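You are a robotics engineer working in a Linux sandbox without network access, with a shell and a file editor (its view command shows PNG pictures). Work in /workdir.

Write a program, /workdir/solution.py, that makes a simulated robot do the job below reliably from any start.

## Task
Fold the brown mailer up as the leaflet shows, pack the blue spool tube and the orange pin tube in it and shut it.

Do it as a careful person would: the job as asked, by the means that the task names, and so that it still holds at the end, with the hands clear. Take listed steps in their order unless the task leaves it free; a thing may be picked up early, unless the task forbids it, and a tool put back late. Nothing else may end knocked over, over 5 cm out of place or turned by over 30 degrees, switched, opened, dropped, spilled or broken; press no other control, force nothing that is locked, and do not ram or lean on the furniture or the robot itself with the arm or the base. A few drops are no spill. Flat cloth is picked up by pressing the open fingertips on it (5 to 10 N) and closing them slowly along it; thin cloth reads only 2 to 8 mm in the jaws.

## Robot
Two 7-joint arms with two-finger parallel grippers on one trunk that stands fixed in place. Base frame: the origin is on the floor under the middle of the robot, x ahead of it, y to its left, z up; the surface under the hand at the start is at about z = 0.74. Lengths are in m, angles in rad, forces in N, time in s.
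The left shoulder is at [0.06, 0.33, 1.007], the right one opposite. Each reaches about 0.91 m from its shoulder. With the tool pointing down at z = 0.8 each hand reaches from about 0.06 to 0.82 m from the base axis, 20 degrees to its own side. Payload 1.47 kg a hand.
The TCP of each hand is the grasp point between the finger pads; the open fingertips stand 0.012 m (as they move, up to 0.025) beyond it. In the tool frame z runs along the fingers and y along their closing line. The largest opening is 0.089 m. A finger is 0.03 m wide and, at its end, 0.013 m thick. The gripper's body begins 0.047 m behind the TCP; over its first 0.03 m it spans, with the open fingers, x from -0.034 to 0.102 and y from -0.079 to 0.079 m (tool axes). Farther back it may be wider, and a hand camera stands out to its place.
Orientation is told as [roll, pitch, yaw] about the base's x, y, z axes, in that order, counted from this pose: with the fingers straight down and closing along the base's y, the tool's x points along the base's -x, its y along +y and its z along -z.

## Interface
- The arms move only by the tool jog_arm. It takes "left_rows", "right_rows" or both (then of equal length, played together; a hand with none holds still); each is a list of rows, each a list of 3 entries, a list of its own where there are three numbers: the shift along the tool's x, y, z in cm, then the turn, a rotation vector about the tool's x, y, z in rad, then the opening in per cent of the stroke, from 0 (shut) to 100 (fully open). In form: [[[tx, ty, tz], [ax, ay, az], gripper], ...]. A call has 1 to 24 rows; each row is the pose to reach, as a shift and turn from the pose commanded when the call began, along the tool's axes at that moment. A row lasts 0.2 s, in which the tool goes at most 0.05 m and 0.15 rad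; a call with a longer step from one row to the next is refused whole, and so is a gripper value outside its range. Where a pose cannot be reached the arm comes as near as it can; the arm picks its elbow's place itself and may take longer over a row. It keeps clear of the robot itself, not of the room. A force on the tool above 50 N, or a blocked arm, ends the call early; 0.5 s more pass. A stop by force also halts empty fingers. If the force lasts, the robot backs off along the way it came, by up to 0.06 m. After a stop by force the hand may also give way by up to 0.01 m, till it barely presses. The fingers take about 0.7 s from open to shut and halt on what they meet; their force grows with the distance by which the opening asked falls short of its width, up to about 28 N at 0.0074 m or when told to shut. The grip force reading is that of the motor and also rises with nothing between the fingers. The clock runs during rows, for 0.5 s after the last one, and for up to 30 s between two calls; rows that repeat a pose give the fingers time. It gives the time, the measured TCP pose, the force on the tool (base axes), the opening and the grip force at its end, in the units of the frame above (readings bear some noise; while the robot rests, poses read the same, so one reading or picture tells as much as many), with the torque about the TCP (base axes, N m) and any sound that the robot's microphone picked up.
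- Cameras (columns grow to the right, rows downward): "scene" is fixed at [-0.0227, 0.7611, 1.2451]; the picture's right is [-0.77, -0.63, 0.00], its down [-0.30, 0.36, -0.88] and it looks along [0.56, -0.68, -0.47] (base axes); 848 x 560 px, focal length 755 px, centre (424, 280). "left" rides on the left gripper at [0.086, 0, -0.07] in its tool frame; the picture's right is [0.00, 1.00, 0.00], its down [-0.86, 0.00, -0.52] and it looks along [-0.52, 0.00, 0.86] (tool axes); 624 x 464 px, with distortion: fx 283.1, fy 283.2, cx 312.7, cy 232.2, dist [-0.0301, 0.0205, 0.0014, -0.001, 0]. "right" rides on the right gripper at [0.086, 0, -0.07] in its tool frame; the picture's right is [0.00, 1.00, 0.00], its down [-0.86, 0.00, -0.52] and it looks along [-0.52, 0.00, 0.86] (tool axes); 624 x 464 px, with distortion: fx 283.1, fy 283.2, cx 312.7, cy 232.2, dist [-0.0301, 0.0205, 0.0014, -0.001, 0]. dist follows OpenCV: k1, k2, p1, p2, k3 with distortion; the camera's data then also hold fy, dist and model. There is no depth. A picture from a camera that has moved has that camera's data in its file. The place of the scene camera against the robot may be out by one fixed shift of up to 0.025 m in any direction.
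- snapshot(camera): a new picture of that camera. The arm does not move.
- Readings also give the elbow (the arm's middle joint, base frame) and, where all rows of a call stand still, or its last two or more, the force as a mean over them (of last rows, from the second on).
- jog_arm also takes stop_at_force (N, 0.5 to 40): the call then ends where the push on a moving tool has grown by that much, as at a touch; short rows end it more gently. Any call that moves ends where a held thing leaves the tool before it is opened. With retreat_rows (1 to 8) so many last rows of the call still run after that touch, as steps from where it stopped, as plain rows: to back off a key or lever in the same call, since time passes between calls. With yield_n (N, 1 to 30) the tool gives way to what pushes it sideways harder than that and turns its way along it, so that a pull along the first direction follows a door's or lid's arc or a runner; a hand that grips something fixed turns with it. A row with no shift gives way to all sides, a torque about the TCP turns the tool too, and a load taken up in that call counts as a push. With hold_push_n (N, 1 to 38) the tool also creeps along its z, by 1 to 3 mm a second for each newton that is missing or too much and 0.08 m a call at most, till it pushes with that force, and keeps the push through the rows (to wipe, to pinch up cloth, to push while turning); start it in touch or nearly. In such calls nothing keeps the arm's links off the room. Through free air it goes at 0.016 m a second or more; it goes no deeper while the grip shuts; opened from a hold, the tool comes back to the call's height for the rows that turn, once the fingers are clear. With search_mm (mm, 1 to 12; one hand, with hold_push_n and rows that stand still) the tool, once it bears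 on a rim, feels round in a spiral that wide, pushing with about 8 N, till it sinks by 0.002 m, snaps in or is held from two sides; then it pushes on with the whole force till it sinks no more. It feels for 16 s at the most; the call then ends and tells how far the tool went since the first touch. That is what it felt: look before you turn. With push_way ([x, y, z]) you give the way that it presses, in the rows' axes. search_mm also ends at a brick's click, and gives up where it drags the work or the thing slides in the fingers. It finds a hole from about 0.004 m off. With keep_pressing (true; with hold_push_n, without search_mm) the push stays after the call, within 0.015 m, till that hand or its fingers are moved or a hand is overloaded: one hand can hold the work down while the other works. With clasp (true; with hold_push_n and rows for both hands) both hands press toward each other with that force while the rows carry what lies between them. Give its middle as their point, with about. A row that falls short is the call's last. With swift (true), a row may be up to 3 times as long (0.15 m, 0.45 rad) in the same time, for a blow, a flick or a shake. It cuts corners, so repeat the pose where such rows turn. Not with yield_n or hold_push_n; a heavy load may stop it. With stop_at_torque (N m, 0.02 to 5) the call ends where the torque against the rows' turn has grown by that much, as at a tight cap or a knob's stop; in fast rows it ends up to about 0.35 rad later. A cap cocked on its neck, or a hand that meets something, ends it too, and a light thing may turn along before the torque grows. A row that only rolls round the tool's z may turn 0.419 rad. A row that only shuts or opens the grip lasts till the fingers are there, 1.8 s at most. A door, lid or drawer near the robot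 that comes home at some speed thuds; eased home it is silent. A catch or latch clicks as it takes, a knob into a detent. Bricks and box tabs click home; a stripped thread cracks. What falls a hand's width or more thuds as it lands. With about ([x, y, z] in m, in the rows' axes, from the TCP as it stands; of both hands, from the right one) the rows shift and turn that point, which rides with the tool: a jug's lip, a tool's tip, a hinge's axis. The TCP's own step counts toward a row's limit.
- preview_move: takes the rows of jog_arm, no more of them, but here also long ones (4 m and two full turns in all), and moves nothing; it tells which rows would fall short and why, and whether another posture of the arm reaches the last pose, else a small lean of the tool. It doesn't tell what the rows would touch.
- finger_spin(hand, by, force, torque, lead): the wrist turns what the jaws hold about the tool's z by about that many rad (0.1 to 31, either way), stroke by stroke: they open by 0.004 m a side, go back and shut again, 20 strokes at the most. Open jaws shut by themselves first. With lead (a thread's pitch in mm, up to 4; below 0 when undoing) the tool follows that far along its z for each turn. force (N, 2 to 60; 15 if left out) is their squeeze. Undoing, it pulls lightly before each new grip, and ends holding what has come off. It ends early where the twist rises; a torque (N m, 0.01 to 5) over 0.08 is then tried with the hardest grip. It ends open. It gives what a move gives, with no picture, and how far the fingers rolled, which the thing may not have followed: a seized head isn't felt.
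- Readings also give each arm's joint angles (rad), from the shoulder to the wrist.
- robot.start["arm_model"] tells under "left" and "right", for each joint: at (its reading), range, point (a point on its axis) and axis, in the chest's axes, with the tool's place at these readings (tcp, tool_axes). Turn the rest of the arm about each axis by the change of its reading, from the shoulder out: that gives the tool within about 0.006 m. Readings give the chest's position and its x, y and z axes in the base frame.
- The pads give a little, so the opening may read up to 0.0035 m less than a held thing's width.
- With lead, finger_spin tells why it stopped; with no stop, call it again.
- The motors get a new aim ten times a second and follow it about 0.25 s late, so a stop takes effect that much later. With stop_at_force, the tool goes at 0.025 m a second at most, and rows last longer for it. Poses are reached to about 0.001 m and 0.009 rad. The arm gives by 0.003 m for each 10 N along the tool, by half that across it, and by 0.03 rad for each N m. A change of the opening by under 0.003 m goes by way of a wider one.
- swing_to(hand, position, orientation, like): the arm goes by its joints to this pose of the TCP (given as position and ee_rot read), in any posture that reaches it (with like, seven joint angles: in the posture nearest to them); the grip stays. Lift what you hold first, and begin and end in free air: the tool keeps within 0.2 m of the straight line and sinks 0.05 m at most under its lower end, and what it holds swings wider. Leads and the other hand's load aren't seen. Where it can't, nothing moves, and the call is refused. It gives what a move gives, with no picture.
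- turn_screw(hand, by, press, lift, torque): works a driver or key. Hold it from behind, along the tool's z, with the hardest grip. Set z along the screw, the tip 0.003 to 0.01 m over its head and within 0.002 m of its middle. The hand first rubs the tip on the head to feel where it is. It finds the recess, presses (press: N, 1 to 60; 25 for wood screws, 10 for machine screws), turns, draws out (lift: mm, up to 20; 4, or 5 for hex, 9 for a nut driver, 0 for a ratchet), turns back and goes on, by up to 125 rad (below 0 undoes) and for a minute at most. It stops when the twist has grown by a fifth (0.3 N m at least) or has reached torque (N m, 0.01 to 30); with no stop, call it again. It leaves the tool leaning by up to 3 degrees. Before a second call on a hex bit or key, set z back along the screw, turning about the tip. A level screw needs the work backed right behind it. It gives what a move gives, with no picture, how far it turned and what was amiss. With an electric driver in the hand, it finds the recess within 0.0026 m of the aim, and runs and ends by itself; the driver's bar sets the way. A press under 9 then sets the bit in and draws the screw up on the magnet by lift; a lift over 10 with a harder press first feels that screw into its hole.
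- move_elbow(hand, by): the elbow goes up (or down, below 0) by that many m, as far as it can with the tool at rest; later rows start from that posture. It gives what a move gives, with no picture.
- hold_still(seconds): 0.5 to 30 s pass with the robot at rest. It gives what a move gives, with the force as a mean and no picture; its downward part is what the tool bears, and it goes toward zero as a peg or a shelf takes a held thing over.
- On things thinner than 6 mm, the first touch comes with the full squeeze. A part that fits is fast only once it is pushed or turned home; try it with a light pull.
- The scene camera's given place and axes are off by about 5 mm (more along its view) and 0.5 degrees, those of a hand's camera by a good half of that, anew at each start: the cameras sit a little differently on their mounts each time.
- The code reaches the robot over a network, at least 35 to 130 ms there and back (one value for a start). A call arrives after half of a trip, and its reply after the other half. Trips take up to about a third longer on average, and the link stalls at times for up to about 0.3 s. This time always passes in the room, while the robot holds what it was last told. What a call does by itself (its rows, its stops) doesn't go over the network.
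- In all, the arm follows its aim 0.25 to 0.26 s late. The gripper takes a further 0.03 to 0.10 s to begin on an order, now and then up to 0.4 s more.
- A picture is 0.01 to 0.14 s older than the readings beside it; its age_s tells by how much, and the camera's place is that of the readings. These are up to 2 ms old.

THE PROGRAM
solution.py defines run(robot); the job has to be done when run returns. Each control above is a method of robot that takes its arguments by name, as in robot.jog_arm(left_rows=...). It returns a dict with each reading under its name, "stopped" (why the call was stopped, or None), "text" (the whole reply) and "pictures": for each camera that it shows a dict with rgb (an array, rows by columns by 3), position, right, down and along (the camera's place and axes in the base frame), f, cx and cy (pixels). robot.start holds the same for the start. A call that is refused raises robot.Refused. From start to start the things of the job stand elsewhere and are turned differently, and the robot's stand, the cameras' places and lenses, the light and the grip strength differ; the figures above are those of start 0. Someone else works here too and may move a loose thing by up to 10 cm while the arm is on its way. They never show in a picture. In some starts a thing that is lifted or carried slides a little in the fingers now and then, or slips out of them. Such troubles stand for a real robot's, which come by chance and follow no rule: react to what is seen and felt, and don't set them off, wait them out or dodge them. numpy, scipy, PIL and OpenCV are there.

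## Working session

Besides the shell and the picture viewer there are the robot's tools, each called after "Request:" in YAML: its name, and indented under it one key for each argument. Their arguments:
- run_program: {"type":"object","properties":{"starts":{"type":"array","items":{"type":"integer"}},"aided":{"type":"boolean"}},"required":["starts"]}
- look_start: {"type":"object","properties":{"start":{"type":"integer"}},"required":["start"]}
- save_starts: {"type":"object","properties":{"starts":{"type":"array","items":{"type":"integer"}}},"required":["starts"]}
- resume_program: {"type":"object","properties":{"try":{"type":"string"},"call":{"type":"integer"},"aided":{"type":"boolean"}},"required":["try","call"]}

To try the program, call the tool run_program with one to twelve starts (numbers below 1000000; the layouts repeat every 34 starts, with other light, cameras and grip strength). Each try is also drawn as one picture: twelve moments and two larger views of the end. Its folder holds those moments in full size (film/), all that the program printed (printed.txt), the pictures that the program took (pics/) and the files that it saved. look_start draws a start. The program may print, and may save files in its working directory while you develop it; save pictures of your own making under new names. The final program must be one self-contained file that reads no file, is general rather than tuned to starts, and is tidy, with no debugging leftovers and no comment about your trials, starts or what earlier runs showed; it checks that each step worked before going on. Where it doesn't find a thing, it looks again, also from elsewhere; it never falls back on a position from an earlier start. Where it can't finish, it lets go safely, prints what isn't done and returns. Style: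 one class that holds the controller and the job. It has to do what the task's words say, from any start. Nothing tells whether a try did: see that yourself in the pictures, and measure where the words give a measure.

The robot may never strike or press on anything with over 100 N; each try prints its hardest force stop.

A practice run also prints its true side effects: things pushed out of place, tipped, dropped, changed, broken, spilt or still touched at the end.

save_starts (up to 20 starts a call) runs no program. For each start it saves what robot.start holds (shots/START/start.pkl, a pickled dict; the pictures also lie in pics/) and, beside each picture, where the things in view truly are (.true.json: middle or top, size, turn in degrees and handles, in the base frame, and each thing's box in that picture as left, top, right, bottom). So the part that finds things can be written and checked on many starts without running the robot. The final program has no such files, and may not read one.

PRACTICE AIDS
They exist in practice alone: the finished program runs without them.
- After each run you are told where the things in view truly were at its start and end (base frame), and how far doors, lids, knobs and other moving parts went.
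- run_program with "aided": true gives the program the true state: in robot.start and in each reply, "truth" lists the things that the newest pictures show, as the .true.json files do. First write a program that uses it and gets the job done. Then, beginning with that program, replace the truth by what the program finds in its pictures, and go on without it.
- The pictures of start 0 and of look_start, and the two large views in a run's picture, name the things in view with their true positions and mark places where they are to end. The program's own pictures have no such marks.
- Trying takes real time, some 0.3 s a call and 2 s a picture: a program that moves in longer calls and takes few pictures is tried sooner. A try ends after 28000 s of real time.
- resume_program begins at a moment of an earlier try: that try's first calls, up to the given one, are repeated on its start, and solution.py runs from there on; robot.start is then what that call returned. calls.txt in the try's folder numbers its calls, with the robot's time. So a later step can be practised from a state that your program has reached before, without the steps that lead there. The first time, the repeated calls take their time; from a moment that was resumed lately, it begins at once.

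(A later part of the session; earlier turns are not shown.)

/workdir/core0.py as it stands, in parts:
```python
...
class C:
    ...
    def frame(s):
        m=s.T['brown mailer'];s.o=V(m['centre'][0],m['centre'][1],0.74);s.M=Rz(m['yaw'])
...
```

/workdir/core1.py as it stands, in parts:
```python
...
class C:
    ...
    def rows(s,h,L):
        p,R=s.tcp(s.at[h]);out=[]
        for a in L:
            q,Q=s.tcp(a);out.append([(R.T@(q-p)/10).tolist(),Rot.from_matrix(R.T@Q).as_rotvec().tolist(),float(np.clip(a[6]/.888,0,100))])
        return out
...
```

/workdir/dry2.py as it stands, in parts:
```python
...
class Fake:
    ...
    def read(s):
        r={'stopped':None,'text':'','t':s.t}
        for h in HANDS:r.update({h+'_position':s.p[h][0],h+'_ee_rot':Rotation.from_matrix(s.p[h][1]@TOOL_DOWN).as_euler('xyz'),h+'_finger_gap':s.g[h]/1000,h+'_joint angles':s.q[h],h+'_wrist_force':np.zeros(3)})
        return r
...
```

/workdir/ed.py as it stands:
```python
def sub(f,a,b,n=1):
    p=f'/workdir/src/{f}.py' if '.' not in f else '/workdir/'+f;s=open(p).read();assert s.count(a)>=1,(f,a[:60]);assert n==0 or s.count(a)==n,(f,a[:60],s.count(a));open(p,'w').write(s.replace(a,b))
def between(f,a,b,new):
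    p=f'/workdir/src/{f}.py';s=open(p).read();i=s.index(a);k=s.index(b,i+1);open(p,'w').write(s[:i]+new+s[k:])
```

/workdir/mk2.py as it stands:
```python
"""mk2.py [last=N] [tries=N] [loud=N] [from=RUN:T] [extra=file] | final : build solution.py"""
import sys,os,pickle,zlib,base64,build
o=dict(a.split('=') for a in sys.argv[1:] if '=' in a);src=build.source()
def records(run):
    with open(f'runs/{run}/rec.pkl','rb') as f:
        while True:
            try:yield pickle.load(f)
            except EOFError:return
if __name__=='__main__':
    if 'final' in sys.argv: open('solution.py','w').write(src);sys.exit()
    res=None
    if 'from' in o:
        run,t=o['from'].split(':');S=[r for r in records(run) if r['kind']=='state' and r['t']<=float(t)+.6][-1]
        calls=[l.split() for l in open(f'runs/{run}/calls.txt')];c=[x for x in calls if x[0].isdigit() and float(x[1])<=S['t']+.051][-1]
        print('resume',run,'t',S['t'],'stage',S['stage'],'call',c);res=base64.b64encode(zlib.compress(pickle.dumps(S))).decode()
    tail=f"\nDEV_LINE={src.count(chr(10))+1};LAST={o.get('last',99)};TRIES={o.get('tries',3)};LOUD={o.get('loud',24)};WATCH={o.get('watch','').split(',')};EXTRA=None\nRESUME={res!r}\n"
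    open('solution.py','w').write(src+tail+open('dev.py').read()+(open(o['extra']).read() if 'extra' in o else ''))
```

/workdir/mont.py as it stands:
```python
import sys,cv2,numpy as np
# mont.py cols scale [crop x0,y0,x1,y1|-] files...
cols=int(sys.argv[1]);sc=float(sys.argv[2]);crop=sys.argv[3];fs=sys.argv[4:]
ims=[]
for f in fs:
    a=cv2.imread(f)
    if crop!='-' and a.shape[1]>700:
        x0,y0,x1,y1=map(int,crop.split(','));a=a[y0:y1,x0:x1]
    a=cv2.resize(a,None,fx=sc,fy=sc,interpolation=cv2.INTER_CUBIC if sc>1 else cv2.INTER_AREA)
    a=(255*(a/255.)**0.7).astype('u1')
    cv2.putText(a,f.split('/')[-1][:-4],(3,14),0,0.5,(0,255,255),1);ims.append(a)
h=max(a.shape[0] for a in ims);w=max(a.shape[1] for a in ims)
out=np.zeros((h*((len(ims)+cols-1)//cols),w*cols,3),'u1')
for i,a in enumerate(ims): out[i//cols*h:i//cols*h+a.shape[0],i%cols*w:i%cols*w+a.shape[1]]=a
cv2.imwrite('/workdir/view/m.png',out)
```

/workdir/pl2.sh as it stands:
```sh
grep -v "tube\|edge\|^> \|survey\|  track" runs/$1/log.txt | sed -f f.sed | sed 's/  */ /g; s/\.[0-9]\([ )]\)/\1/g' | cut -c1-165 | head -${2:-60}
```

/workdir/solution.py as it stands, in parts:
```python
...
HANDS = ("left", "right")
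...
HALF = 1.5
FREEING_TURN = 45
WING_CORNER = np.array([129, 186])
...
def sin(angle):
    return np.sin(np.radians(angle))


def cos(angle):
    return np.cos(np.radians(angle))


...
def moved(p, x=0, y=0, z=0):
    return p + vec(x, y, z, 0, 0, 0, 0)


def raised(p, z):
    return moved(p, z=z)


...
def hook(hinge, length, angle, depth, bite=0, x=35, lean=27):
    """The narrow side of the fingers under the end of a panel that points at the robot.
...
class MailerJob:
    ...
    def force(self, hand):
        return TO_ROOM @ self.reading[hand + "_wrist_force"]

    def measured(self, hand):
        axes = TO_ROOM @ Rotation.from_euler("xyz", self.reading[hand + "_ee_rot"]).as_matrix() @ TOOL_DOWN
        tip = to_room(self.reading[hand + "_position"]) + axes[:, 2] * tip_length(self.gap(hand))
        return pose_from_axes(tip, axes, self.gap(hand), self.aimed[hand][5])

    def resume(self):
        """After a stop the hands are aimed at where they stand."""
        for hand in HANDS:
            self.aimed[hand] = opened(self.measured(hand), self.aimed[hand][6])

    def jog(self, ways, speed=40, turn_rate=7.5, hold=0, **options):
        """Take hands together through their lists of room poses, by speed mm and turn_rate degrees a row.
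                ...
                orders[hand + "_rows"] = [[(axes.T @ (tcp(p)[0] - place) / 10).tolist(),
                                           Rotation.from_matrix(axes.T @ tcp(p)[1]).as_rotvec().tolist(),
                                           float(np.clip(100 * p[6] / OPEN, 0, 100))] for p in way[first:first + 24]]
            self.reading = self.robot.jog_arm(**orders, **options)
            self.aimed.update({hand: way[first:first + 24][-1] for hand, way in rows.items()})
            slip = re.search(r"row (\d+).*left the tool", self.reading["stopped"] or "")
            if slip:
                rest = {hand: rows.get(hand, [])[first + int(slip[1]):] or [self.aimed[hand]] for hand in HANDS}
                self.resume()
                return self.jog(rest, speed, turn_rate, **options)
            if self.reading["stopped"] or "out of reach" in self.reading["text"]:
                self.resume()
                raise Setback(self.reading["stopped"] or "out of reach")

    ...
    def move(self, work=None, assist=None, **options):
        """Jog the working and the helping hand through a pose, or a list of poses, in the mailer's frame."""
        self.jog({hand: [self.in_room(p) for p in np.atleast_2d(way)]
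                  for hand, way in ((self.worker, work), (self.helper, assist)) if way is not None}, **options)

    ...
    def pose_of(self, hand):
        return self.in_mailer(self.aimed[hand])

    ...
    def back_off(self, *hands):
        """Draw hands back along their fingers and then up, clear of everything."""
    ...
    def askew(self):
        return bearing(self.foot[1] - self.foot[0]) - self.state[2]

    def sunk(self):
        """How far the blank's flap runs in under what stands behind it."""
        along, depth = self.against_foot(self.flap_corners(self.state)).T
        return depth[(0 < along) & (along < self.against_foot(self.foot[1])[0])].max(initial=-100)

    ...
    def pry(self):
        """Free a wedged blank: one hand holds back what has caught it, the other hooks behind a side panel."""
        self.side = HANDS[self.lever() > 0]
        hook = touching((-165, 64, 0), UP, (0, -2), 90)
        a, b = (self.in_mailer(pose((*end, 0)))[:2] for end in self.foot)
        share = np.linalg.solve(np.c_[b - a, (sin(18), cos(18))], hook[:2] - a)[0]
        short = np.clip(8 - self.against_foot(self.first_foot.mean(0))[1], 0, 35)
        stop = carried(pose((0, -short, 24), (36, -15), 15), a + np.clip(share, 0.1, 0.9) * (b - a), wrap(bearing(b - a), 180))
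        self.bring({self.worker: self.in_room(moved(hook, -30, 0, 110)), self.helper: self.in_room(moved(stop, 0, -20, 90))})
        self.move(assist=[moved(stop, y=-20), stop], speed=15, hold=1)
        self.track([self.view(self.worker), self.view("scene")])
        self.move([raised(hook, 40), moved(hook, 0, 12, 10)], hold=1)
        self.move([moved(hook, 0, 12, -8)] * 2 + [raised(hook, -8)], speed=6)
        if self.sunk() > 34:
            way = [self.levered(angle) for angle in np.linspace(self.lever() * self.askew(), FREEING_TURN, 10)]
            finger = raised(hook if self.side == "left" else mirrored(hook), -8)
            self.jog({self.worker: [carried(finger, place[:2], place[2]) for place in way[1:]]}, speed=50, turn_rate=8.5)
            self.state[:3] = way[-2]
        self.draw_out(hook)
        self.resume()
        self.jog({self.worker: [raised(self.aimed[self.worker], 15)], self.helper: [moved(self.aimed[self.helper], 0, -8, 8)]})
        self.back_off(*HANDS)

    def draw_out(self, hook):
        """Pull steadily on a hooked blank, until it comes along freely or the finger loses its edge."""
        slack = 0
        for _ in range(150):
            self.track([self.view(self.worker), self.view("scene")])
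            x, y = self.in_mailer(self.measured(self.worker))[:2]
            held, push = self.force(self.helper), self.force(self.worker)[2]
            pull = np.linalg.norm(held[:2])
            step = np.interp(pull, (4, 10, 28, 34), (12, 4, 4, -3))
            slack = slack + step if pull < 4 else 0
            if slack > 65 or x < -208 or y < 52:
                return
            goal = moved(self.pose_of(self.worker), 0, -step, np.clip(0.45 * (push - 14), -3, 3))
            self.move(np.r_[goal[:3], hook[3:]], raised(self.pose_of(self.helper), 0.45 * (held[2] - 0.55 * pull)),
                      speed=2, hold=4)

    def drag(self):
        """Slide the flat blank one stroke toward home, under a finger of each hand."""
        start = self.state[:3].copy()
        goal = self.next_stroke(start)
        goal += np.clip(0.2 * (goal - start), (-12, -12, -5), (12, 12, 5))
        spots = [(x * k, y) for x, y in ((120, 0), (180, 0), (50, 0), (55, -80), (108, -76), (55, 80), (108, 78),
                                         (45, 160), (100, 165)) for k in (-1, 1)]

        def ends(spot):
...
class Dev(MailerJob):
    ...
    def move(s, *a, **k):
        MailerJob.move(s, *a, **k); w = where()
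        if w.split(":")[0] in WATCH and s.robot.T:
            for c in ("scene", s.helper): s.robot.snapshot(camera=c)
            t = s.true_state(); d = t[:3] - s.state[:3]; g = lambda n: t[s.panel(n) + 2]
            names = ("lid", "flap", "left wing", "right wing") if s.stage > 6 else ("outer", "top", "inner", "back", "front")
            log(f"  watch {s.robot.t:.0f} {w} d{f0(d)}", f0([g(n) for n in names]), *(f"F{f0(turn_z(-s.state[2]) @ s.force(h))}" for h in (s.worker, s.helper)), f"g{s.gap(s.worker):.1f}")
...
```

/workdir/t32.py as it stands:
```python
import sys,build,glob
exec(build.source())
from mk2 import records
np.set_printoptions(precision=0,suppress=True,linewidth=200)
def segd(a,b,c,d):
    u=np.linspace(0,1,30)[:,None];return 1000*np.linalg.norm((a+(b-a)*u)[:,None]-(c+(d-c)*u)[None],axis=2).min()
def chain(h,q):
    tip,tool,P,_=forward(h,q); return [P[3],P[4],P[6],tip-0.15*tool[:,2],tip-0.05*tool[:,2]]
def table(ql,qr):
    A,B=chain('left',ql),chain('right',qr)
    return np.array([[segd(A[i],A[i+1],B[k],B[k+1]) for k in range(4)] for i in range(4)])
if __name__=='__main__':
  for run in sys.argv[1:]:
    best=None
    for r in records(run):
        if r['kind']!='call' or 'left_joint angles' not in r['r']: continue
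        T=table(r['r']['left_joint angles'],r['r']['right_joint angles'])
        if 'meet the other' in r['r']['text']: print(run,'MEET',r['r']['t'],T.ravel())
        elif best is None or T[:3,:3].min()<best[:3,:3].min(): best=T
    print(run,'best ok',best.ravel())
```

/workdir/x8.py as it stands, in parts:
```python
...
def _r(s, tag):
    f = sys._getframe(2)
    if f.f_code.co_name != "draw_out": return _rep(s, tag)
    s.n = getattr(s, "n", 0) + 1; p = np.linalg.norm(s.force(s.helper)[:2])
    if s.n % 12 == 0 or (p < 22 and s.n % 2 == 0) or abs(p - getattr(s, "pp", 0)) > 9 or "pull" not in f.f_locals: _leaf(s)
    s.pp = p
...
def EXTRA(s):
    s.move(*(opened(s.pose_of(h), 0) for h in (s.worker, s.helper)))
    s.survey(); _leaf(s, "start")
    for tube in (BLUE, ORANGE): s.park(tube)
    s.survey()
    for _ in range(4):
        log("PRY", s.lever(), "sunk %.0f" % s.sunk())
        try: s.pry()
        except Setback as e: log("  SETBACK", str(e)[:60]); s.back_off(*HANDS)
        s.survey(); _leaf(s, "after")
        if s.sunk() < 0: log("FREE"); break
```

```bash
cd /workdir; sh pl2.sh 065_start14 60 | tail -14; grep -h "meet the other" runs/065_start*/log.txt | cut -c1-60 | head -3; python3 t32.py 065_start0 065_start34 | cut -c1-200 | head -8
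```

```text
 t280 B (-37 472 -23) L (129 789 -8) rel 15 fl 27 -2 wg -27 rF(-5 19 9) (177 63 1) lF(3 -17 15) (99 278 32)
 t285 B (-45 474 -24) L (130 788 -9) rel 15 fl 26 -2 wg -28 rF(-2 19 19) (184 62 1) lF(4 -8 5) (101 281 37)
 t291 B (-56 479 -27) L (132 787 -11) rel 16 fl 25 -5 wg -27 rF(-1 20 17) (193 62 1) lF(4 -12 6) (98 286 39)
 t296 B (-67 485 -30) L (134 787 -13) rel 17 fl 24 -9 wg -27 rF(-5 18 11) (203 63 1) lF(4 -15 10) (96 291 39)
 t330 after B (-69 505 -31) L (135 788 -14) rel 17 fl 39 7 wg -12 old rF(0 -0 0) (131 76 220) lF(1 0 -0) (-126 -78 220)
PRY 1 sunk 18
 t342 B (-60 515 -30) L (145 815 -13) rel 17 fl 25 -7 wg -26 rF(2 7 13) (165 70 1) lF(0 -1 0) (97 274 24)
 t349 B (-72 517 -32) L (143 808 -15) rel 17 fl 26 -6 wg -25 rF(-1 13 15) (172 61 1) lF(3 -5 5) (100 281 29)
 t355 B (-83 520 -35) L (143 805 -16) rel 19 fl 26 -10 wg -22 rF(-1 18 14) (179 63 1) lF(4 -11 8) (97 289 33)
 t360 B (-97 529 -38) L (144 805 -18) rel 20 fl 25 -13 wg -22 rF(-3 13 11) (193 62 1) lF(2 -8 8) (96 296 34)
 t367 B (-111 537 -42) L (146 804 -19) rel 23 fl 23 -20 wg -18 rF(-4 15 15) (205 62 1) lF(4 -8 6) (92 304 34)
 t372 B (-117 539 -44) L (147 802 -19) rel 25 fl 23 -24 wg -15 rF(-3 16 17) (208 63 1) lF(4 -8 5) (88 309 34)
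 t402 after B (-123 530 -44) L (147 802 -19) rel 25 fl 12 -34 wg -25 old rF(-1 0 -0) (111 105 220) lF(-0 -0 -0) (-104 -103 220)
== end t=402 real=748
   183 pry:1021 lF(-1 1 0) g0.0 rF(1 0 0) g0.0  left hand ou
   185 back_off:695 lF(-1 -0 0) g0.0 rF(0 -0 -0) g0.0  left 
   186 back_off:695 lF(-1 0 0) g0.0 rF(0 0 0) g0.0  left han
065_start0 MEET 182.7 [194. 214. 304. 304. 120. 123. 204. 204. 120. 123. 204. 204. 120. 123. 197. 197.]
065_start0 MEET 184.7 [208. 239. 333. 333. 115. 127. 223. 223. 115. 127. 223. 223. 114. 120. 196. 196.]
065_start0 MEET 185.9 [208. 239. 333. 333. 115. 127. 223. 223. 115. 127. 223. 223. 114. 121. 196. 196.]
065_start0 MEET 187.3 [208. 239. 333. 333. 115. 127. 223. 223. 115. 127. 223. 223. 114. 121. 196. 196.]
065_start0 MEET 223.3 [200. 216. 303. 303. 119. 120. 196. 196. 119. 120. 196. 196. 119. 120. 186. 186.]
065_start0 MEET 224.5 [201. 217. 304. 304. 121. 122. 198. 198. 121. 122. 198. 198. 121. 122. 188. 188.]
065_start0 MEET 225.7 [201. 217. 304. 304. 121. 122. 198. 198. 121. 122. 198. 198. 121. 122. 188. 188.]
065_start0 MEET 226.9 [201. 217. 304. 304. 121. 122. 198. 198. 121. 122. 198. 198. 121. 122. 188. 188.]
```

```bash
cd /workdir
cat > /tmp/e.py <<'EOF'
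from ed import *
sub('e_lay','''        share = np.linalg.solve(np.c_[b - a, (sin(18), cos(18))], hook[:2] - a)[0]
''','''        slant = 19 + abs(self.askew()) / 4
        share = np.linalg.solve(np.c_[b - a, (sin(slant), cos(slant))], hook[:2] - a)[0]
''')
sub('e_lay','if self.sunk() > 34:','if self.sunk() > 38:')
sub('e_lay','''        self.resume()
        self.jog({self.worker: [raised(self.aimed[self.worker], 15)], self.helper: [moved(self.aimed[self.helper], 0, -8, 8)]})
        self.back_off(*HANDS)
''','''        self.jog({hand: [moved(self.measured(hand), 0, y, 0), moved(self.measured(hand), 0, y, 20)]
                  for hand, y in ((self.worker, 3), (self.helper, -5))}, speed=10)
        self.back_off(self.helper, self.worker)
''')
between('e_lay','            held, push = self.force(self.helper)','    def drag(self):','''            held, felt = self.force(self.helper), self.force(self.worker)
            pull = np.linalg.norm(held[:2])
            step = np.interp(np.linalg.norm(felt[:2]), (10, 18, 29, 35), (10, 5, 4, -3))
            slack = slack + step if pull < 3 else 0
            if slack > 55 or x < -210 or y < 52:
                return
            goal = moved(self.pose_of(self.worker), np.clip(hook[0] - 5 - x, 0, 14), -step, np.clip(0.45 * (felt[2] - 14), -3, 3))
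            self.move(np.r_[goal[:3], hook[3:]], raised(self.pose_of(self.helper), 0.45 * (held[2] - 0.7 * pull)),
                      speed=5, hold=5)

''')
sub('a_head','FREEING_TURN = 45','FREEING_TURN = 43')
EOF
PYTHONPATH=. python3 /tmp/e.py; sed -i 's/(p < 22 and s.n % 2 == 0)/(p < 18 and s.n % 2 == 0)/; s/range(4):/range(3):/' x8.py
python3 mk2.py last=1 extra=x8.py loud=46 && python3 -c "import ast;ast.parse(open('solution.py').read())"
```

```text
(no output)
```

Request:
run_program:
  starts: [0,14,22]
  aided: true

```text
start 0: the program ran to its end; ended at 241 s after 138 calls; force stops 2, the hardest at 50 N; side effects: none; picture: runs/066_start0/film.png
truly, at the start (base frame, m): brown mailer middle [0.44, 0.126, 0.742], turned -102.0 degrees; blue spool tube middle [0.382, 0.394, 0.753], turned 134.0 degrees; brown mailer inside top [0.444, 0.125, 0.743], turned -102.0 degrees; orange pin tube middle [0.481, -0.125, 0.753], turned 177.0 degrees; brown mailer left inner wall middle [0.478, 0.305, 0.742], turned to 0.1 degrees (shut 90.0, open 0.0); brown mailer left wall top middle [0.471, 0.273, 0.742], turned to -0.2 degrees (shut 90.0, open 0.0); brown mailer right inner wall middle [0.403, -0.053, 0.742], turned to 0.1 degrees (shut 90.0, open 0.0); brown mailer left outer wall middle [0.464, 0.241, 0.742], turned to -0.4 degrees (shut 90.0, open 0.0); brown mailer right wall top middle [0.409, -0.022, 0.742], turned to 0.1 degrees (shut 90.0, open 0.0); brown mailer right back ear middle [0.496, 0.004, 0.742], turned to 0.8 degrees (shut 90.0, open 0.0); brown mailer right outer wall middle [0.416, 0.01, 0.741], turned to 0.4 degrees (shut 90.0, open 0.0); brown mailer left front ear middle [0.384, 0.247, 0.742],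 turned to -0.0 degrees (shut 90.0, open 0.0); brown mailer left back ear middle [0.54, 0.215, 0.742], turned to -0.0 degrees (shut 90.0, open 0.0); brown mailer right lid wing middle [0.577, -0.004, 0.742], turned to 0.5 degrees (shut 90.0, open 0.0); brown mailer right front ear middle [0.34, 0.037, 0.742], turned to 0.6 degrees (shut 90.0, open 0.0); brown mailer back wall middle [0.52, 0.109, 0.742], turned to -0.0 degrees (shut 90.0, open 0.0)
truly, at the end (base frame, m): brown mailer middle [0.494, 0.227, 0.743], turned -128.0 degrees; blue spool tube middle [0.431, 0.425, 0.753], turned 180.0 degrees; brown mailer inside top [0.497, 0.224, 0.744], turned -128.0 degrees; orange pin tube middle [0.48, -0.345, 0.753], turned 179.0 degrees; brown mailer front wall middle [0.43, 0.277, 0.743], turned to 0.3 degrees (shut 90.0, open 0.0); brown mailer left front ear middle [0.497, 0.361, 0.744], turned to 0.3 degrees (shut 90.0, open 0.0); brown mailer left outer wall middle [0.566, 0.32, 0.744], turned to -0.5 degrees (shut 90.0, open 0.0); brown mailer right lid wing middle [0.56, 0.05, 0.742], turned to 1.0 degrees (shut 90.0, open 0.0); brown mailer back wall middle [0.558, 0.177, 0.743], turned to -0.0 degrees (shut 90.0, open 0.0); brown mailer left wall top middle [0.586, 0.346, 0.744], turned to -0.2 degrees (shut 90.0, open 0.0); brown mailer right back ear middle [0.49, 0.093, 0.742], turned to 1.1 degrees (shut 90.0, open 0.0); brown mailer left back ear middle [0.622, 0.263, 0.744], turned to 0.3 degrees (shut 90.0, open 0.0); brown mailer right front ear middle [0.365, 0.191, 0.742], turned to 0.9 degrees (shut 90.0, open 0.0); brown mailer left inner wall middle [0.606, 0.371, 0.744], turned to -0.2 degrees (shut 90.0, open 0.0); brown mailer right outer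 wall middle [0.421, 0.134, 0.741], turned to 0.8 degrees (shut 90.0, open 0.0); brown mailer right inner wall middle [0.381, 0.083, 0.742], turned to 0.0 degrees (shut 90.0, open 0.0)
truly, parts that move: brown mailer left inner wall turns from 90 (shut) to 0 (open) degrees: 0.1 at the start, -0.2 to 0.6 on the way, -0.2 at the end; brown mailer left wall top turns from 90 (shut) to 0 (open) degrees: -0.2 at the start, -0.3 to 0.4 on the way, -0.2 at the end; brown mailer right inner wall turns from 90 (shut) to 0 (open) degrees: 0.1 at the start, 0 to 0.6 on the way, 0 at the end; brown mailer left outer wall turns from 90 (shut) to 0 (open) degrees: -0.4 at the start, -0.6 to 2.3 on the way, -0.5 at the end; brown mailer right wall top turns from 90 (shut) to 0 (open) degrees: 0.1 at the start, -0.3 to 0.7 on the way, 0.1 at the end; brown mailer right back ear turns from 90 (shut) to 0 (open) degrees: 0.8 at the start, 0.5 to 1.1 on the way, 1.1 at the end; brown mailer right outer wall turns from 90 (shut) to 0 (open) degrees: 0.4 at the start, -0.1 to 1.4 on the way, 0.8 at the end; brown mailer left front ear turns from 90 (shut) to 0 (open) degrees: -0 at the start, -0 to 1 on the way, 0.3 at the end

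start 14: the program ran to its end; ended at 302 s after 272 calls; force stops 2, the hardest at 50 N; side effects: sample box right inner is still touched; picture: runs/066_start14/film.png
truly, at the start (base frame, m): brown mailer middle [0.492, -0.027, 0.742], turned -88.0 degrees; blue spool tube middle [0.482, 0.264, 0.753], turned 66.0 degrees; brown mailer inside top [0.496, -0.027, 0.744], turned -88.0 degrees; orange pin tube middle [0.416, -0.441, 0.753], turned 117.0 degrees; brown mailer left inner wall middle [0.485, 0.155, 0.742], turned to 0.1 degrees (shut 90.0, open 0.0); brown mailer left wall top middle [0.487, 0.123, 0.742], turned to 0.1 degrees (shut 90.0, open 0.0); brown mailer left front ear middle [0.409, 0.077, 0.742], turned to 1.2 degrees (shut 90.0, open 0.0); brown mailer left outer wall middle [0.488, 0.09, 0.742], turned to 0.8 degrees (shut 90.0, open 0.0); brown mailer left back ear middle [0.568, 0.083, 0.742], turned to 0.6 degrees (shut 90.0, open 0.0); brown mailer front wall middle [0.412, -0.031, 0.742], turned to -0.0 degrees (shut 90.0, open 0.0); brown mailer left lid wing middle [0.649, 0.077, 0.742], turned to 0.6 degrees (shut 90.0, open 0.0); brown mailer back wall middle [0.574, -0.024, 0.742], turned to -0.0 degrees (shut 90.0, open 0.0); brown mailer right front ear middle [0.417, -0.138, 0.743], turned to -0.0 degrees (shut 90.0, open 0.0); brown mailer right inner wall middle [0.5, -0.21, 0.744], turned to -0.0 degrees (shut 90.0, open 0.0); brown mailer right wall top middle [0.498, -0.178, 0.743], turned to -0.1 degrees (shut 90.0, open 0.0); brown mailer right outer wall middle [0.497, -0.145, 0.743], turned to -0.4 degrees (shut 90.0, open 0.0)
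truly, at the end (base frame, m): brown mailer middle [0.612, 0.149, 0.742], turned -149.0 degrees; blue spool tube middle [0.479, 0.425, 0.753], turned -180.0 degrees; brown mailer inside top [0.614, 0.146, 0.743], turned -149.0 degrees; orange pin tube middle [0.416, -0.441, 0.753], turned 117.0 degrees; brown mailer right inner wall middle [0.455, 0.056, 0.742], turned to 0.1 degrees (shut 90.0, open 0.0); brown mailer right wall top middle [0.482, 0.073, 0.742], turned to -0.1 degrees (shut 90.0, open 0.0); brown mailer tuck flap middle [0.732, -0.054, 0.743], turned to 4.3 degrees (shut 90.0, open 0.0); leaflet middle [0.775, -0.175, 0.874], turned -132.0 degrees; brown mailer right back ear middle [0.56, 0.026, 0.742], turned to 0.6 degrees (shut 90.0, open 0.0); brown mailer right outer wall middle [0.511, 0.089, 0.742], turned to 0.1 degrees (shut 90.0, open 0.0); brown mailer lid middle [0.694, 0.011, 0.742], turned to -0.0 degrees (shut 90.0, open 0.0); brown mailer right lid wing middle [0.609, -0.039, 0.742], turned to 1.1 degrees (shut 90.0, open 0.0); brown mailer right front ear middle [0.479, 0.163, 0.742], turned to 0.2 degrees (shut 90.0, open 0.0); brown mailer left lid wing middle [0.779, 0.061, 0.742], turned to 0.6 degrees (shut 90.0, open 0.0); brown mailer back wall middle [0.654, 0.08, 0.742], turned to 0.1 degrees (shut 90.0, open 0.0); brown mailer front wall middle [0.571, 0.219, 0.742], turned to 0.1 degrees (shut 90.0, open 0.0)
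truly, parts that move: brown mailer left inner wall turns from 90 (shut) to 0 (open) degrees: 0.1 at the start, 0.1 to 0.1 on the way, 0.1 at the end; brown mailer left wall top turns from 90 (shut) to 0 (open) degrees: 0.1 at the start, 0.1 to 0.1 on the way, 0.1 at the end; brown mailer left front ear turns from 90 (shut) to 0 (open) degrees: 1.2 at the start, 0.9 to 1.2 on the way, 0.9 at the end; brown mailer left outer wall turns from 90 (shut) to 0 (open) degrees: 0.8 at the start, 0.1 to 0.8 on the way, 0.1 at the end; brown mailer left back ear turns from 90 (shut) to 0 (open) degrees: 0.6 at the start, 0.5 to 0.6 on the way, 0.5 at the end; brown mailer front wall turns from 90 (shut) to 0 (open) degrees: -0 at the start, -0 to 0.1 on the way, 0.1 at the end; brown mailer left lid wing turns from 90 (shut) to 0 (open) degrees: 0.6 at the start, 0.6 to 0.7 on the way, 0.6 at the end; brown mailer back wall turns from 90 (shut) to 0 (open) degrees: -0 at the start, -0.1 to 0.2 on the way, 0.1 at the end
CRASH es[hand])
    ~~~~~~~~~~^^^^^^^^^^^^^^^^^^^
  File "solution.py", line 650, in swing
    raise Setback(self.reading["stopped"])
<run_path>.Setback: stopped (right hand): the force on the tool passed its limit at 50 N (the readings are from after the stop); the commanded pose is now the measured one

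start 22: the program ran to its end; ended at 230 s after 130 calls; force stops 2, the hardest at 50 N; side effects: none; picture: runs/066_start22/film.png
truly, at the start (base frame, m): brown mailer middle [0.474, 0.183, 0.742], turned -119.0 degrees; blue spool tube middle [0.413, 0.409, 0.753], turned -59.0 degrees; brown mailer inside top [0.477, 0.181, 0.744], turned -119.0 degrees; orange pin tube middle [0.483, -0.335, 0.753], turned -20.0 degrees; brown mailer right back ear middle [0.491, 0.051, 0.742], turned to 0.9 degrees (shut 90.0, open 0.0); brown mailer right lid wing middle [0.566, 0.019, 0.742], turned to 0.6 degrees (shut 90.0, open 0.0); brown mailer right inner wall middle [0.385, 0.023, 0.742], turned to 0.1 degrees (shut 90.0, open 0.0); brown mailer right wall top middle [0.4, 0.051, 0.742], turned to 0.1 degrees (shut 90.0, open 0.0); brown mailer right outer wall middle [0.416, 0.08, 0.742], turned to 0.7 degrees (shut 90.0, open 0.0); brown mailer back wall middle [0.545, 0.144, 0.742], turned to -0.0 degrees (shut 90.0, open 0.0); brown mailer lid middle [0.614, 0.105, 0.743], turned to 0.2 degrees (shut 90.0, open 0.0); brown mailer right front ear middle [0.352, 0.128, 0.742], turned to 0.8 degrees (shut 90.0, open 0.0); brown mailer tuck flap middle [0.68, 0.069, 0.744], turned to 1.7 degrees (shut 90.0, open 0.0); brown mailer front wall middle [0.403, 0.222, 0.742], turned to -0.0 degrees (shut 90.0, open 0.0); leaflet middle [0.782, 0.045, 0.873], turned -101.0 degrees; brown mailer left front ear middle [0.456, 0.316, 0.743], turned to -0.0 degrees (shut 90.0, open 0.0)
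truly, at the end (base frame, m): brown mailer middle [0.528, -0.129, 0.743], turned -45.0 degrees; blue spool tube middle [0.478, 0.475, 0.753], turned 0.0 degrees; brown mailer inside top [0.531, -0.126, 0.744], turned -45.0 degrees; orange pin tube middle [0.48, -0.346, 0.753], turned 0.0 degrees; brown mailer right front ear middle [0.548, -0.261, 0.744], turned to 0.1 degrees (shut 90.0, open 0.0); brown mailer left back ear middle [0.508, 0.003, 0.742], turned to 1.2 degrees (shut 90.0, open 0.0); brown mailer left lid wing middle [0.571, 0.054, 0.742], turned to 1.1 degrees (shut 90.0, open 0.0); brown mailer right outer wall middle [0.612, -0.212, 0.744], turned to -0.3 degrees (shut 90.0, open 0.0); brown mailer front wall middle [0.471, -0.186, 0.743], turned to 0.2 degrees (shut 90.0, open 0.0); brown mailer right wall top middle [0.635, -0.235, 0.744], turned to -0.2 degrees (shut 90.0, open 0.0); brown mailer left outer wall middle [0.444, -0.046, 0.741], turned to 0.8 degrees (shut 90.0, open 0.0); brown mailer back wall middle [0.585, -0.071, 0.743], turned to -0.1 degrees (shut 90.0, open 0.0); brown mailer left wall top middle [0.421, -0.023, 0.741], turned to 0.2 degrees (shut 90.0, open 0.0); brown mailer lid middle [0.641, -0.015, 0.743], turned to 0.0 degrees (shut 90.0, open 0.0); brown mailer right inner wall middle [0.658, -0.258, 0.745], turned to -0.2 degrees (shut 90.0, open 0.0); brown mailer left inner wall middle [0.398, 0.0, 0.742], turned to 0.1 degrees (shut 90.0, open 0.0)
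truly, parts that move: brown mailer right back ear turns from 90 (shut) to 0 (open) degrees: 0.9 at the start, 0.2 to 1.1 on the way, 0.2 at the end; brown mailer right lid wing turns from 90 (shut) to 0 (open) degrees: 0.6 at the start, -2.9 to 1 on the way, -2.2 at the end; brown mailer right inner wall turns from 90 (shut) to 0 (open) degrees: 0.1 at the start, -0.2 to 0.2 on the way, -0.2 at the end; brown mailer right wall top turns from 90 (shut) to 0 (open) degrees: 0.1 at the start, -0.3 to 0.2 on the way, -0.2 at the end; brown mailer right outer wall turns from 90 (shut) to 0 (open) degrees: 0.7 at the start, -0.7 to 0.9 on the way, -0.3 at the end; brown mailer back wall turns from 90 (shut) to 0 (open) degrees: -0 at the start, -0.5 to 0.4 on the way, -0.1 at the end; brown mailer lid turns from 90 (shut) to 0 (open) degrees: 0.2 at the start, -0 to 0.9 on the way, 0 at the end; brown mailer right front ear turns from 90 (shut) to 0 (open) degrees: 0.8 at the start, 0.1 to 0.9 on the way, 0.1 at the end
```

```bash
cd /workdir; for s in 0 22 14; do echo "#### $s"; sh pl2.sh 066_start$s 30 | cut -c1-130; done
```

```text
#### 0
 no leaflet
PRY -1 sunk 46
 98 pry:1027 lF(-0 1 0) g0 rF(1 -1 1) g0 row 7 (left hand): 50 N 
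 SETBACK row 7 (left hand): the force on the tool passed i
 t127 after B (-74 471 3) L (-32 763 -5) rel -8 fl 54 69 wg 4 old lF(-0 0 -1) (-149 17 220) rF(-0 0 1) (150 1 220)
PRY -1 sunk 46
 142 pry:1027 lF(-2 4 1) g0 rF(-2 -3 2) g0 row 9 (left hand): 50 N 
 SETBACK row 9 (left hand): the force on the tool passed i
 t171 after B (10 483 12) L (-48 778 3) rel -9 fl 49 66 wg 3 old lF(-0 0 0) (-147 28 220) rF(1 -1 0) (147 -34 220)
PRY 1 sunk 46
 t186 B (-150 445 -26) L (-56 771 4) rel 30 fl 32 -23 wg 3 rF(2 11 11) (190 62 1) lF(1 -3 3) (106 318 26)
 t190 B (-164 451 -29) L (-56 775 3) rel 32 fl 30 -28 wg 5 rF(6 9 16) (188 63 1) lF(0 -6 4) (103 325 27)
 t196 B (-193 468 -35) L (-54 784 -1) rel 34 fl 26 -35 wg 4 rF(4 9 15) (188 63 1) lF(1 -5 4) (101 337 27)
 t204 B (-220 486 -40) L (-55 792 -5) rel 35 fl 23 -40 wg 4 rF(3 10 13) (190 63 1) lF(1 -5 5) (105 348 26)
 209 draw_out:1047 lF(-0 -2 1) g0 rF(8 3 15) g0 right hand out of reach, approached as far as the arm can: row 2 (row 2: the arm w
 SETBACK out of reach
 t241 after B (-227 494 -38) L (-56 796 -6) rel 32 fl 30 -29 wg 4 old rF(0 -0 -0) (204 156 220) lF(0 0 0) (-33 -29 220)
== end t=241 real=465
#### 22
 t18 start B (-182 483 -30) L (-45 782 -11) rel 19 fl 42 7 wg -5 old lF(2 -0 0) (-75 -47 220) rF(-0 1 -1) (184 103 220)
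PRY -1 sunk 48
 96 pry:1027 lF(-0 -0 2) g0 rF(1 -2 1) g0 row 5 (left hand): 50 N 
 SETBACK row 5 (left hand): the force on the tool passed i
 t126 after B (-98 484 -7) L (-48 781 -13) rel -6 fl 51 62 wg -6 old lF(0 -0 -0) (-150 -19 220) rF(-0 -0 -0) (147 17 220)
PRY -1 sunk 47
 141 pry:1027 lF(-1 2 1) g0 rF(0 -2 2) g0 row 6 (left hand): 50 N 
 SETBACK row 6 (left hand): the force on the tool passed i
 t169 after B (-68 483 1) L (-58 787 -7) rel -8 fl 45 61 wg -4 old lF(0 1 1) (-152 2 220) rF(-0 1 -1) (148 -4 220)
PRY -1 sunk 48
 t184 B (97 487 39) L (-77 785 8) rel -31 fl -27 30 wg 3 lF(-4 12 18) (-193 62 0) rF(-3 -3 4) (-105 324 28)
 t188 B (108 496 42) L (-78 788 9) rel -33 fl -31 29 wg 5 lF(-4 11 16) (-191 63 1) rF(-2 -6 5) (-101 330 29)
 t194 B (133 518 47) L (-80 796 13) rel -34 fl -36 26 wg 4 lF(-3 10 15) (-192 60 1) rF(-1 -6 5) (-104 342 31)
 196 draw_out:1047 lF(-11 2 16) g0 rF(1 -3 6) g0 left hand out of reach, approached as far as the arm can: row 2 (row 2: the arm w
 SETBACK out of reach
 200 back_off:695 lF(0 0 -0) g0 rF(0 1 -0) g0 left hand out of reach, approached as far as the arm can: row 8 (row 8: the arm woul
 201 back_off:695 lF(-0 1 -0) g0 rF(-0 0 -0) g0 left hand out of reach, approached as far as the arm can: row 3 (row 3: the arm wo
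 204 back_off:695 lF(0 0 -0) g0 rF(-0 0 0) g0 left hand out of reach, approached as far as the arm can: row 7 (row 7: the arm woul
 t229 after B (129 528 45) L (-80 796 13) rel -32 fl -19 40 wg 14 old lF(1 0 0) (-114 111 220) rF(-0 0 -0) (99 -101 220)
== end t=229 real=427
#### 14
 no leaflet
PRY 1 sunk 22
 t73 B (27 492 2) L (71 827 3) rel 1 fl 27 25 wg -48 rF(0 6 9) (165 71 1) lF(0 0 -1) (106 231 24)
 t76 B (27 492 2) L (72 826 3) rel 1 fl 28 26 wg -46 rF(1 8 12) (165 64 1) lF(-0 -1 1) (106 231 24)
 t82 B (24 486 0) L (81 818 1) rel 1 fl 28 27 wg -46 rF(-2 16 11) (165 63 1) lF(2 -10 4) (106 234 24)
 t87 B (22 484 -1) L (85 815 0) rel 1 fl 28 27 wg -46 rF(-3 23 13) (165 62 1) lF(1 -16 8) (107 235 24)
 t102 B (17 480 -4) L (92 812 -1) rel 3 fl 28 22 wg -44 rF(-7 30 15) (165 64 2) lF(4 -22 15) (104 242 23)
 t134 B (10 476 -6) L (94 811 0) rel 6 fl 28 16 wg -40 rF(-10 31 12) (168 62 2) lF(7 -23 17) (105 250 23)
 t165 B (4 473 -8) L (95 810 0) rel 8 fl 27 11 wg -38 rF(-9 32 12) (171 62 2) lF(9 -23 17) (103 257 23)
 t196 B (-13 470 -12) L (95 808 0) rel 12 fl 26 3 wg -33 rF(-4 32 10) (172 62 2) lF(11 -23 19) (101 268 23)
 201 draw_out:1047 lF(-1 -1 1) g0 rF(0 3 0) g0 row 5 (left hand): 50 N 
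 SETBACK row 5 (left hand): the force on the tool passed i
 t229 after B (-20 473 -14) L (95 808 0) rel 14 fl 29 2 wg -27 old rF(0 0 -1) (145 43 220) lF(0 1 0) (-147 -30 220)
PRY 1 sunk 21
 t240 B (-16 483 -13) L (97 822 0) rel 13 fl 25 0 wg -32 rF(2 6 12) (166 70 1) lF(0 -1 -0) (82 259 24)
 t246 B (-25 481 -15) L (101 816 -2) rel 13 fl 25 0 wg -32 rF(-1 11 10) (170 62 1) lF(1 -5 8) (83 266 29)
 t252 B (-32 479 -18) L (108 808 -4) rel 14 fl 26 -1 wg -30 rF(-6 18 5) (172 63 1) lF(1 -18 16) (78 272 34)
 t263 B (-52 485 -23) L (116 803 -9) rel 14 fl 24 -3 wg -32 rF(0 21 12) (177 62 1) lF(3 -14 8) (76 279 40)
 t269 B (-73 501 -28) L (123 805 -13) rel 15 fl 24 -5 wg -31 rF(4 15 22) (184 61 1) lF(5 -10 10) (76 281 40)
 t276 B (-100 527 -36) L (133 803 -20) rel 16 fl 24 -6 wg -28 rF(1 13 13) (187 62 1) lF(2 -9 11) (70 284 42)
 t282 B (-124 555 -44) L (145 798 -27) rel 17 fl 24 -8 wg -27 rF(1 10 14) (188 62 1) lF(3 -5 7) (65 288 45)
 288 draw_out:1047 lF(-3 -3 2) g0 rF(12 8 23) g0 the right wrist leant on something, up to 17 N
 t288 B (-143 583 -51) L (155 790 -34) rel 17 fl 25 -7 wg -26 rF(1 14 23) (190 61 1) lF(0 -4 2) (57 290 48)
 292 draw_out:1047 lF(-4 -8 11) g0 rF(7 6 9) g0 the right wrist leant on something, up to 14 N
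 294 draw_out:1047 lF(-2 -3 7) g0 rF(8 6 12) g0 right hand out of reach, approached as far as the arm can: row 1 (row 1: the arm w
 SETBACK out of reach
 295 back_off:695 lF(-2 -3 3) g0 rF(9 7 16) g0 left hand out of reach, approached as far as the arm can: row 3 (row 3: the arm wou
 296 back_off:695 lF(-3 -8 10) g0 rF(6 7 8) g0 left hand out of reach, approached as far as the arm can: row 3 (row 3: the arm wou
 297 back_off:695 lF(-0 -4 6) g0 rF(6 5 11) g0 left hand out of reach, approached as far as the arm can: row 3 (row 3: the arm wou
 298 back_off:695 lF(-3 -2 5) g0 rF(5 4 8) g0 right hand out of reach, approached as far as the arm can: row 3 (row 3: the arm wou
```

```bash
cd /workdir; P=runs/063_start0/pics; python3 mont.py 3 3.5 200,270,350,380 $P/094_scene.png $P/101_scene.png $P/111_scene.png $P/160_scene.png $P/169_scene.png runs/063_start14/pics/$(ls runs/063_start14/pics | grep scene.png | tail -4 | head -1)
```

```text
(no output)
```

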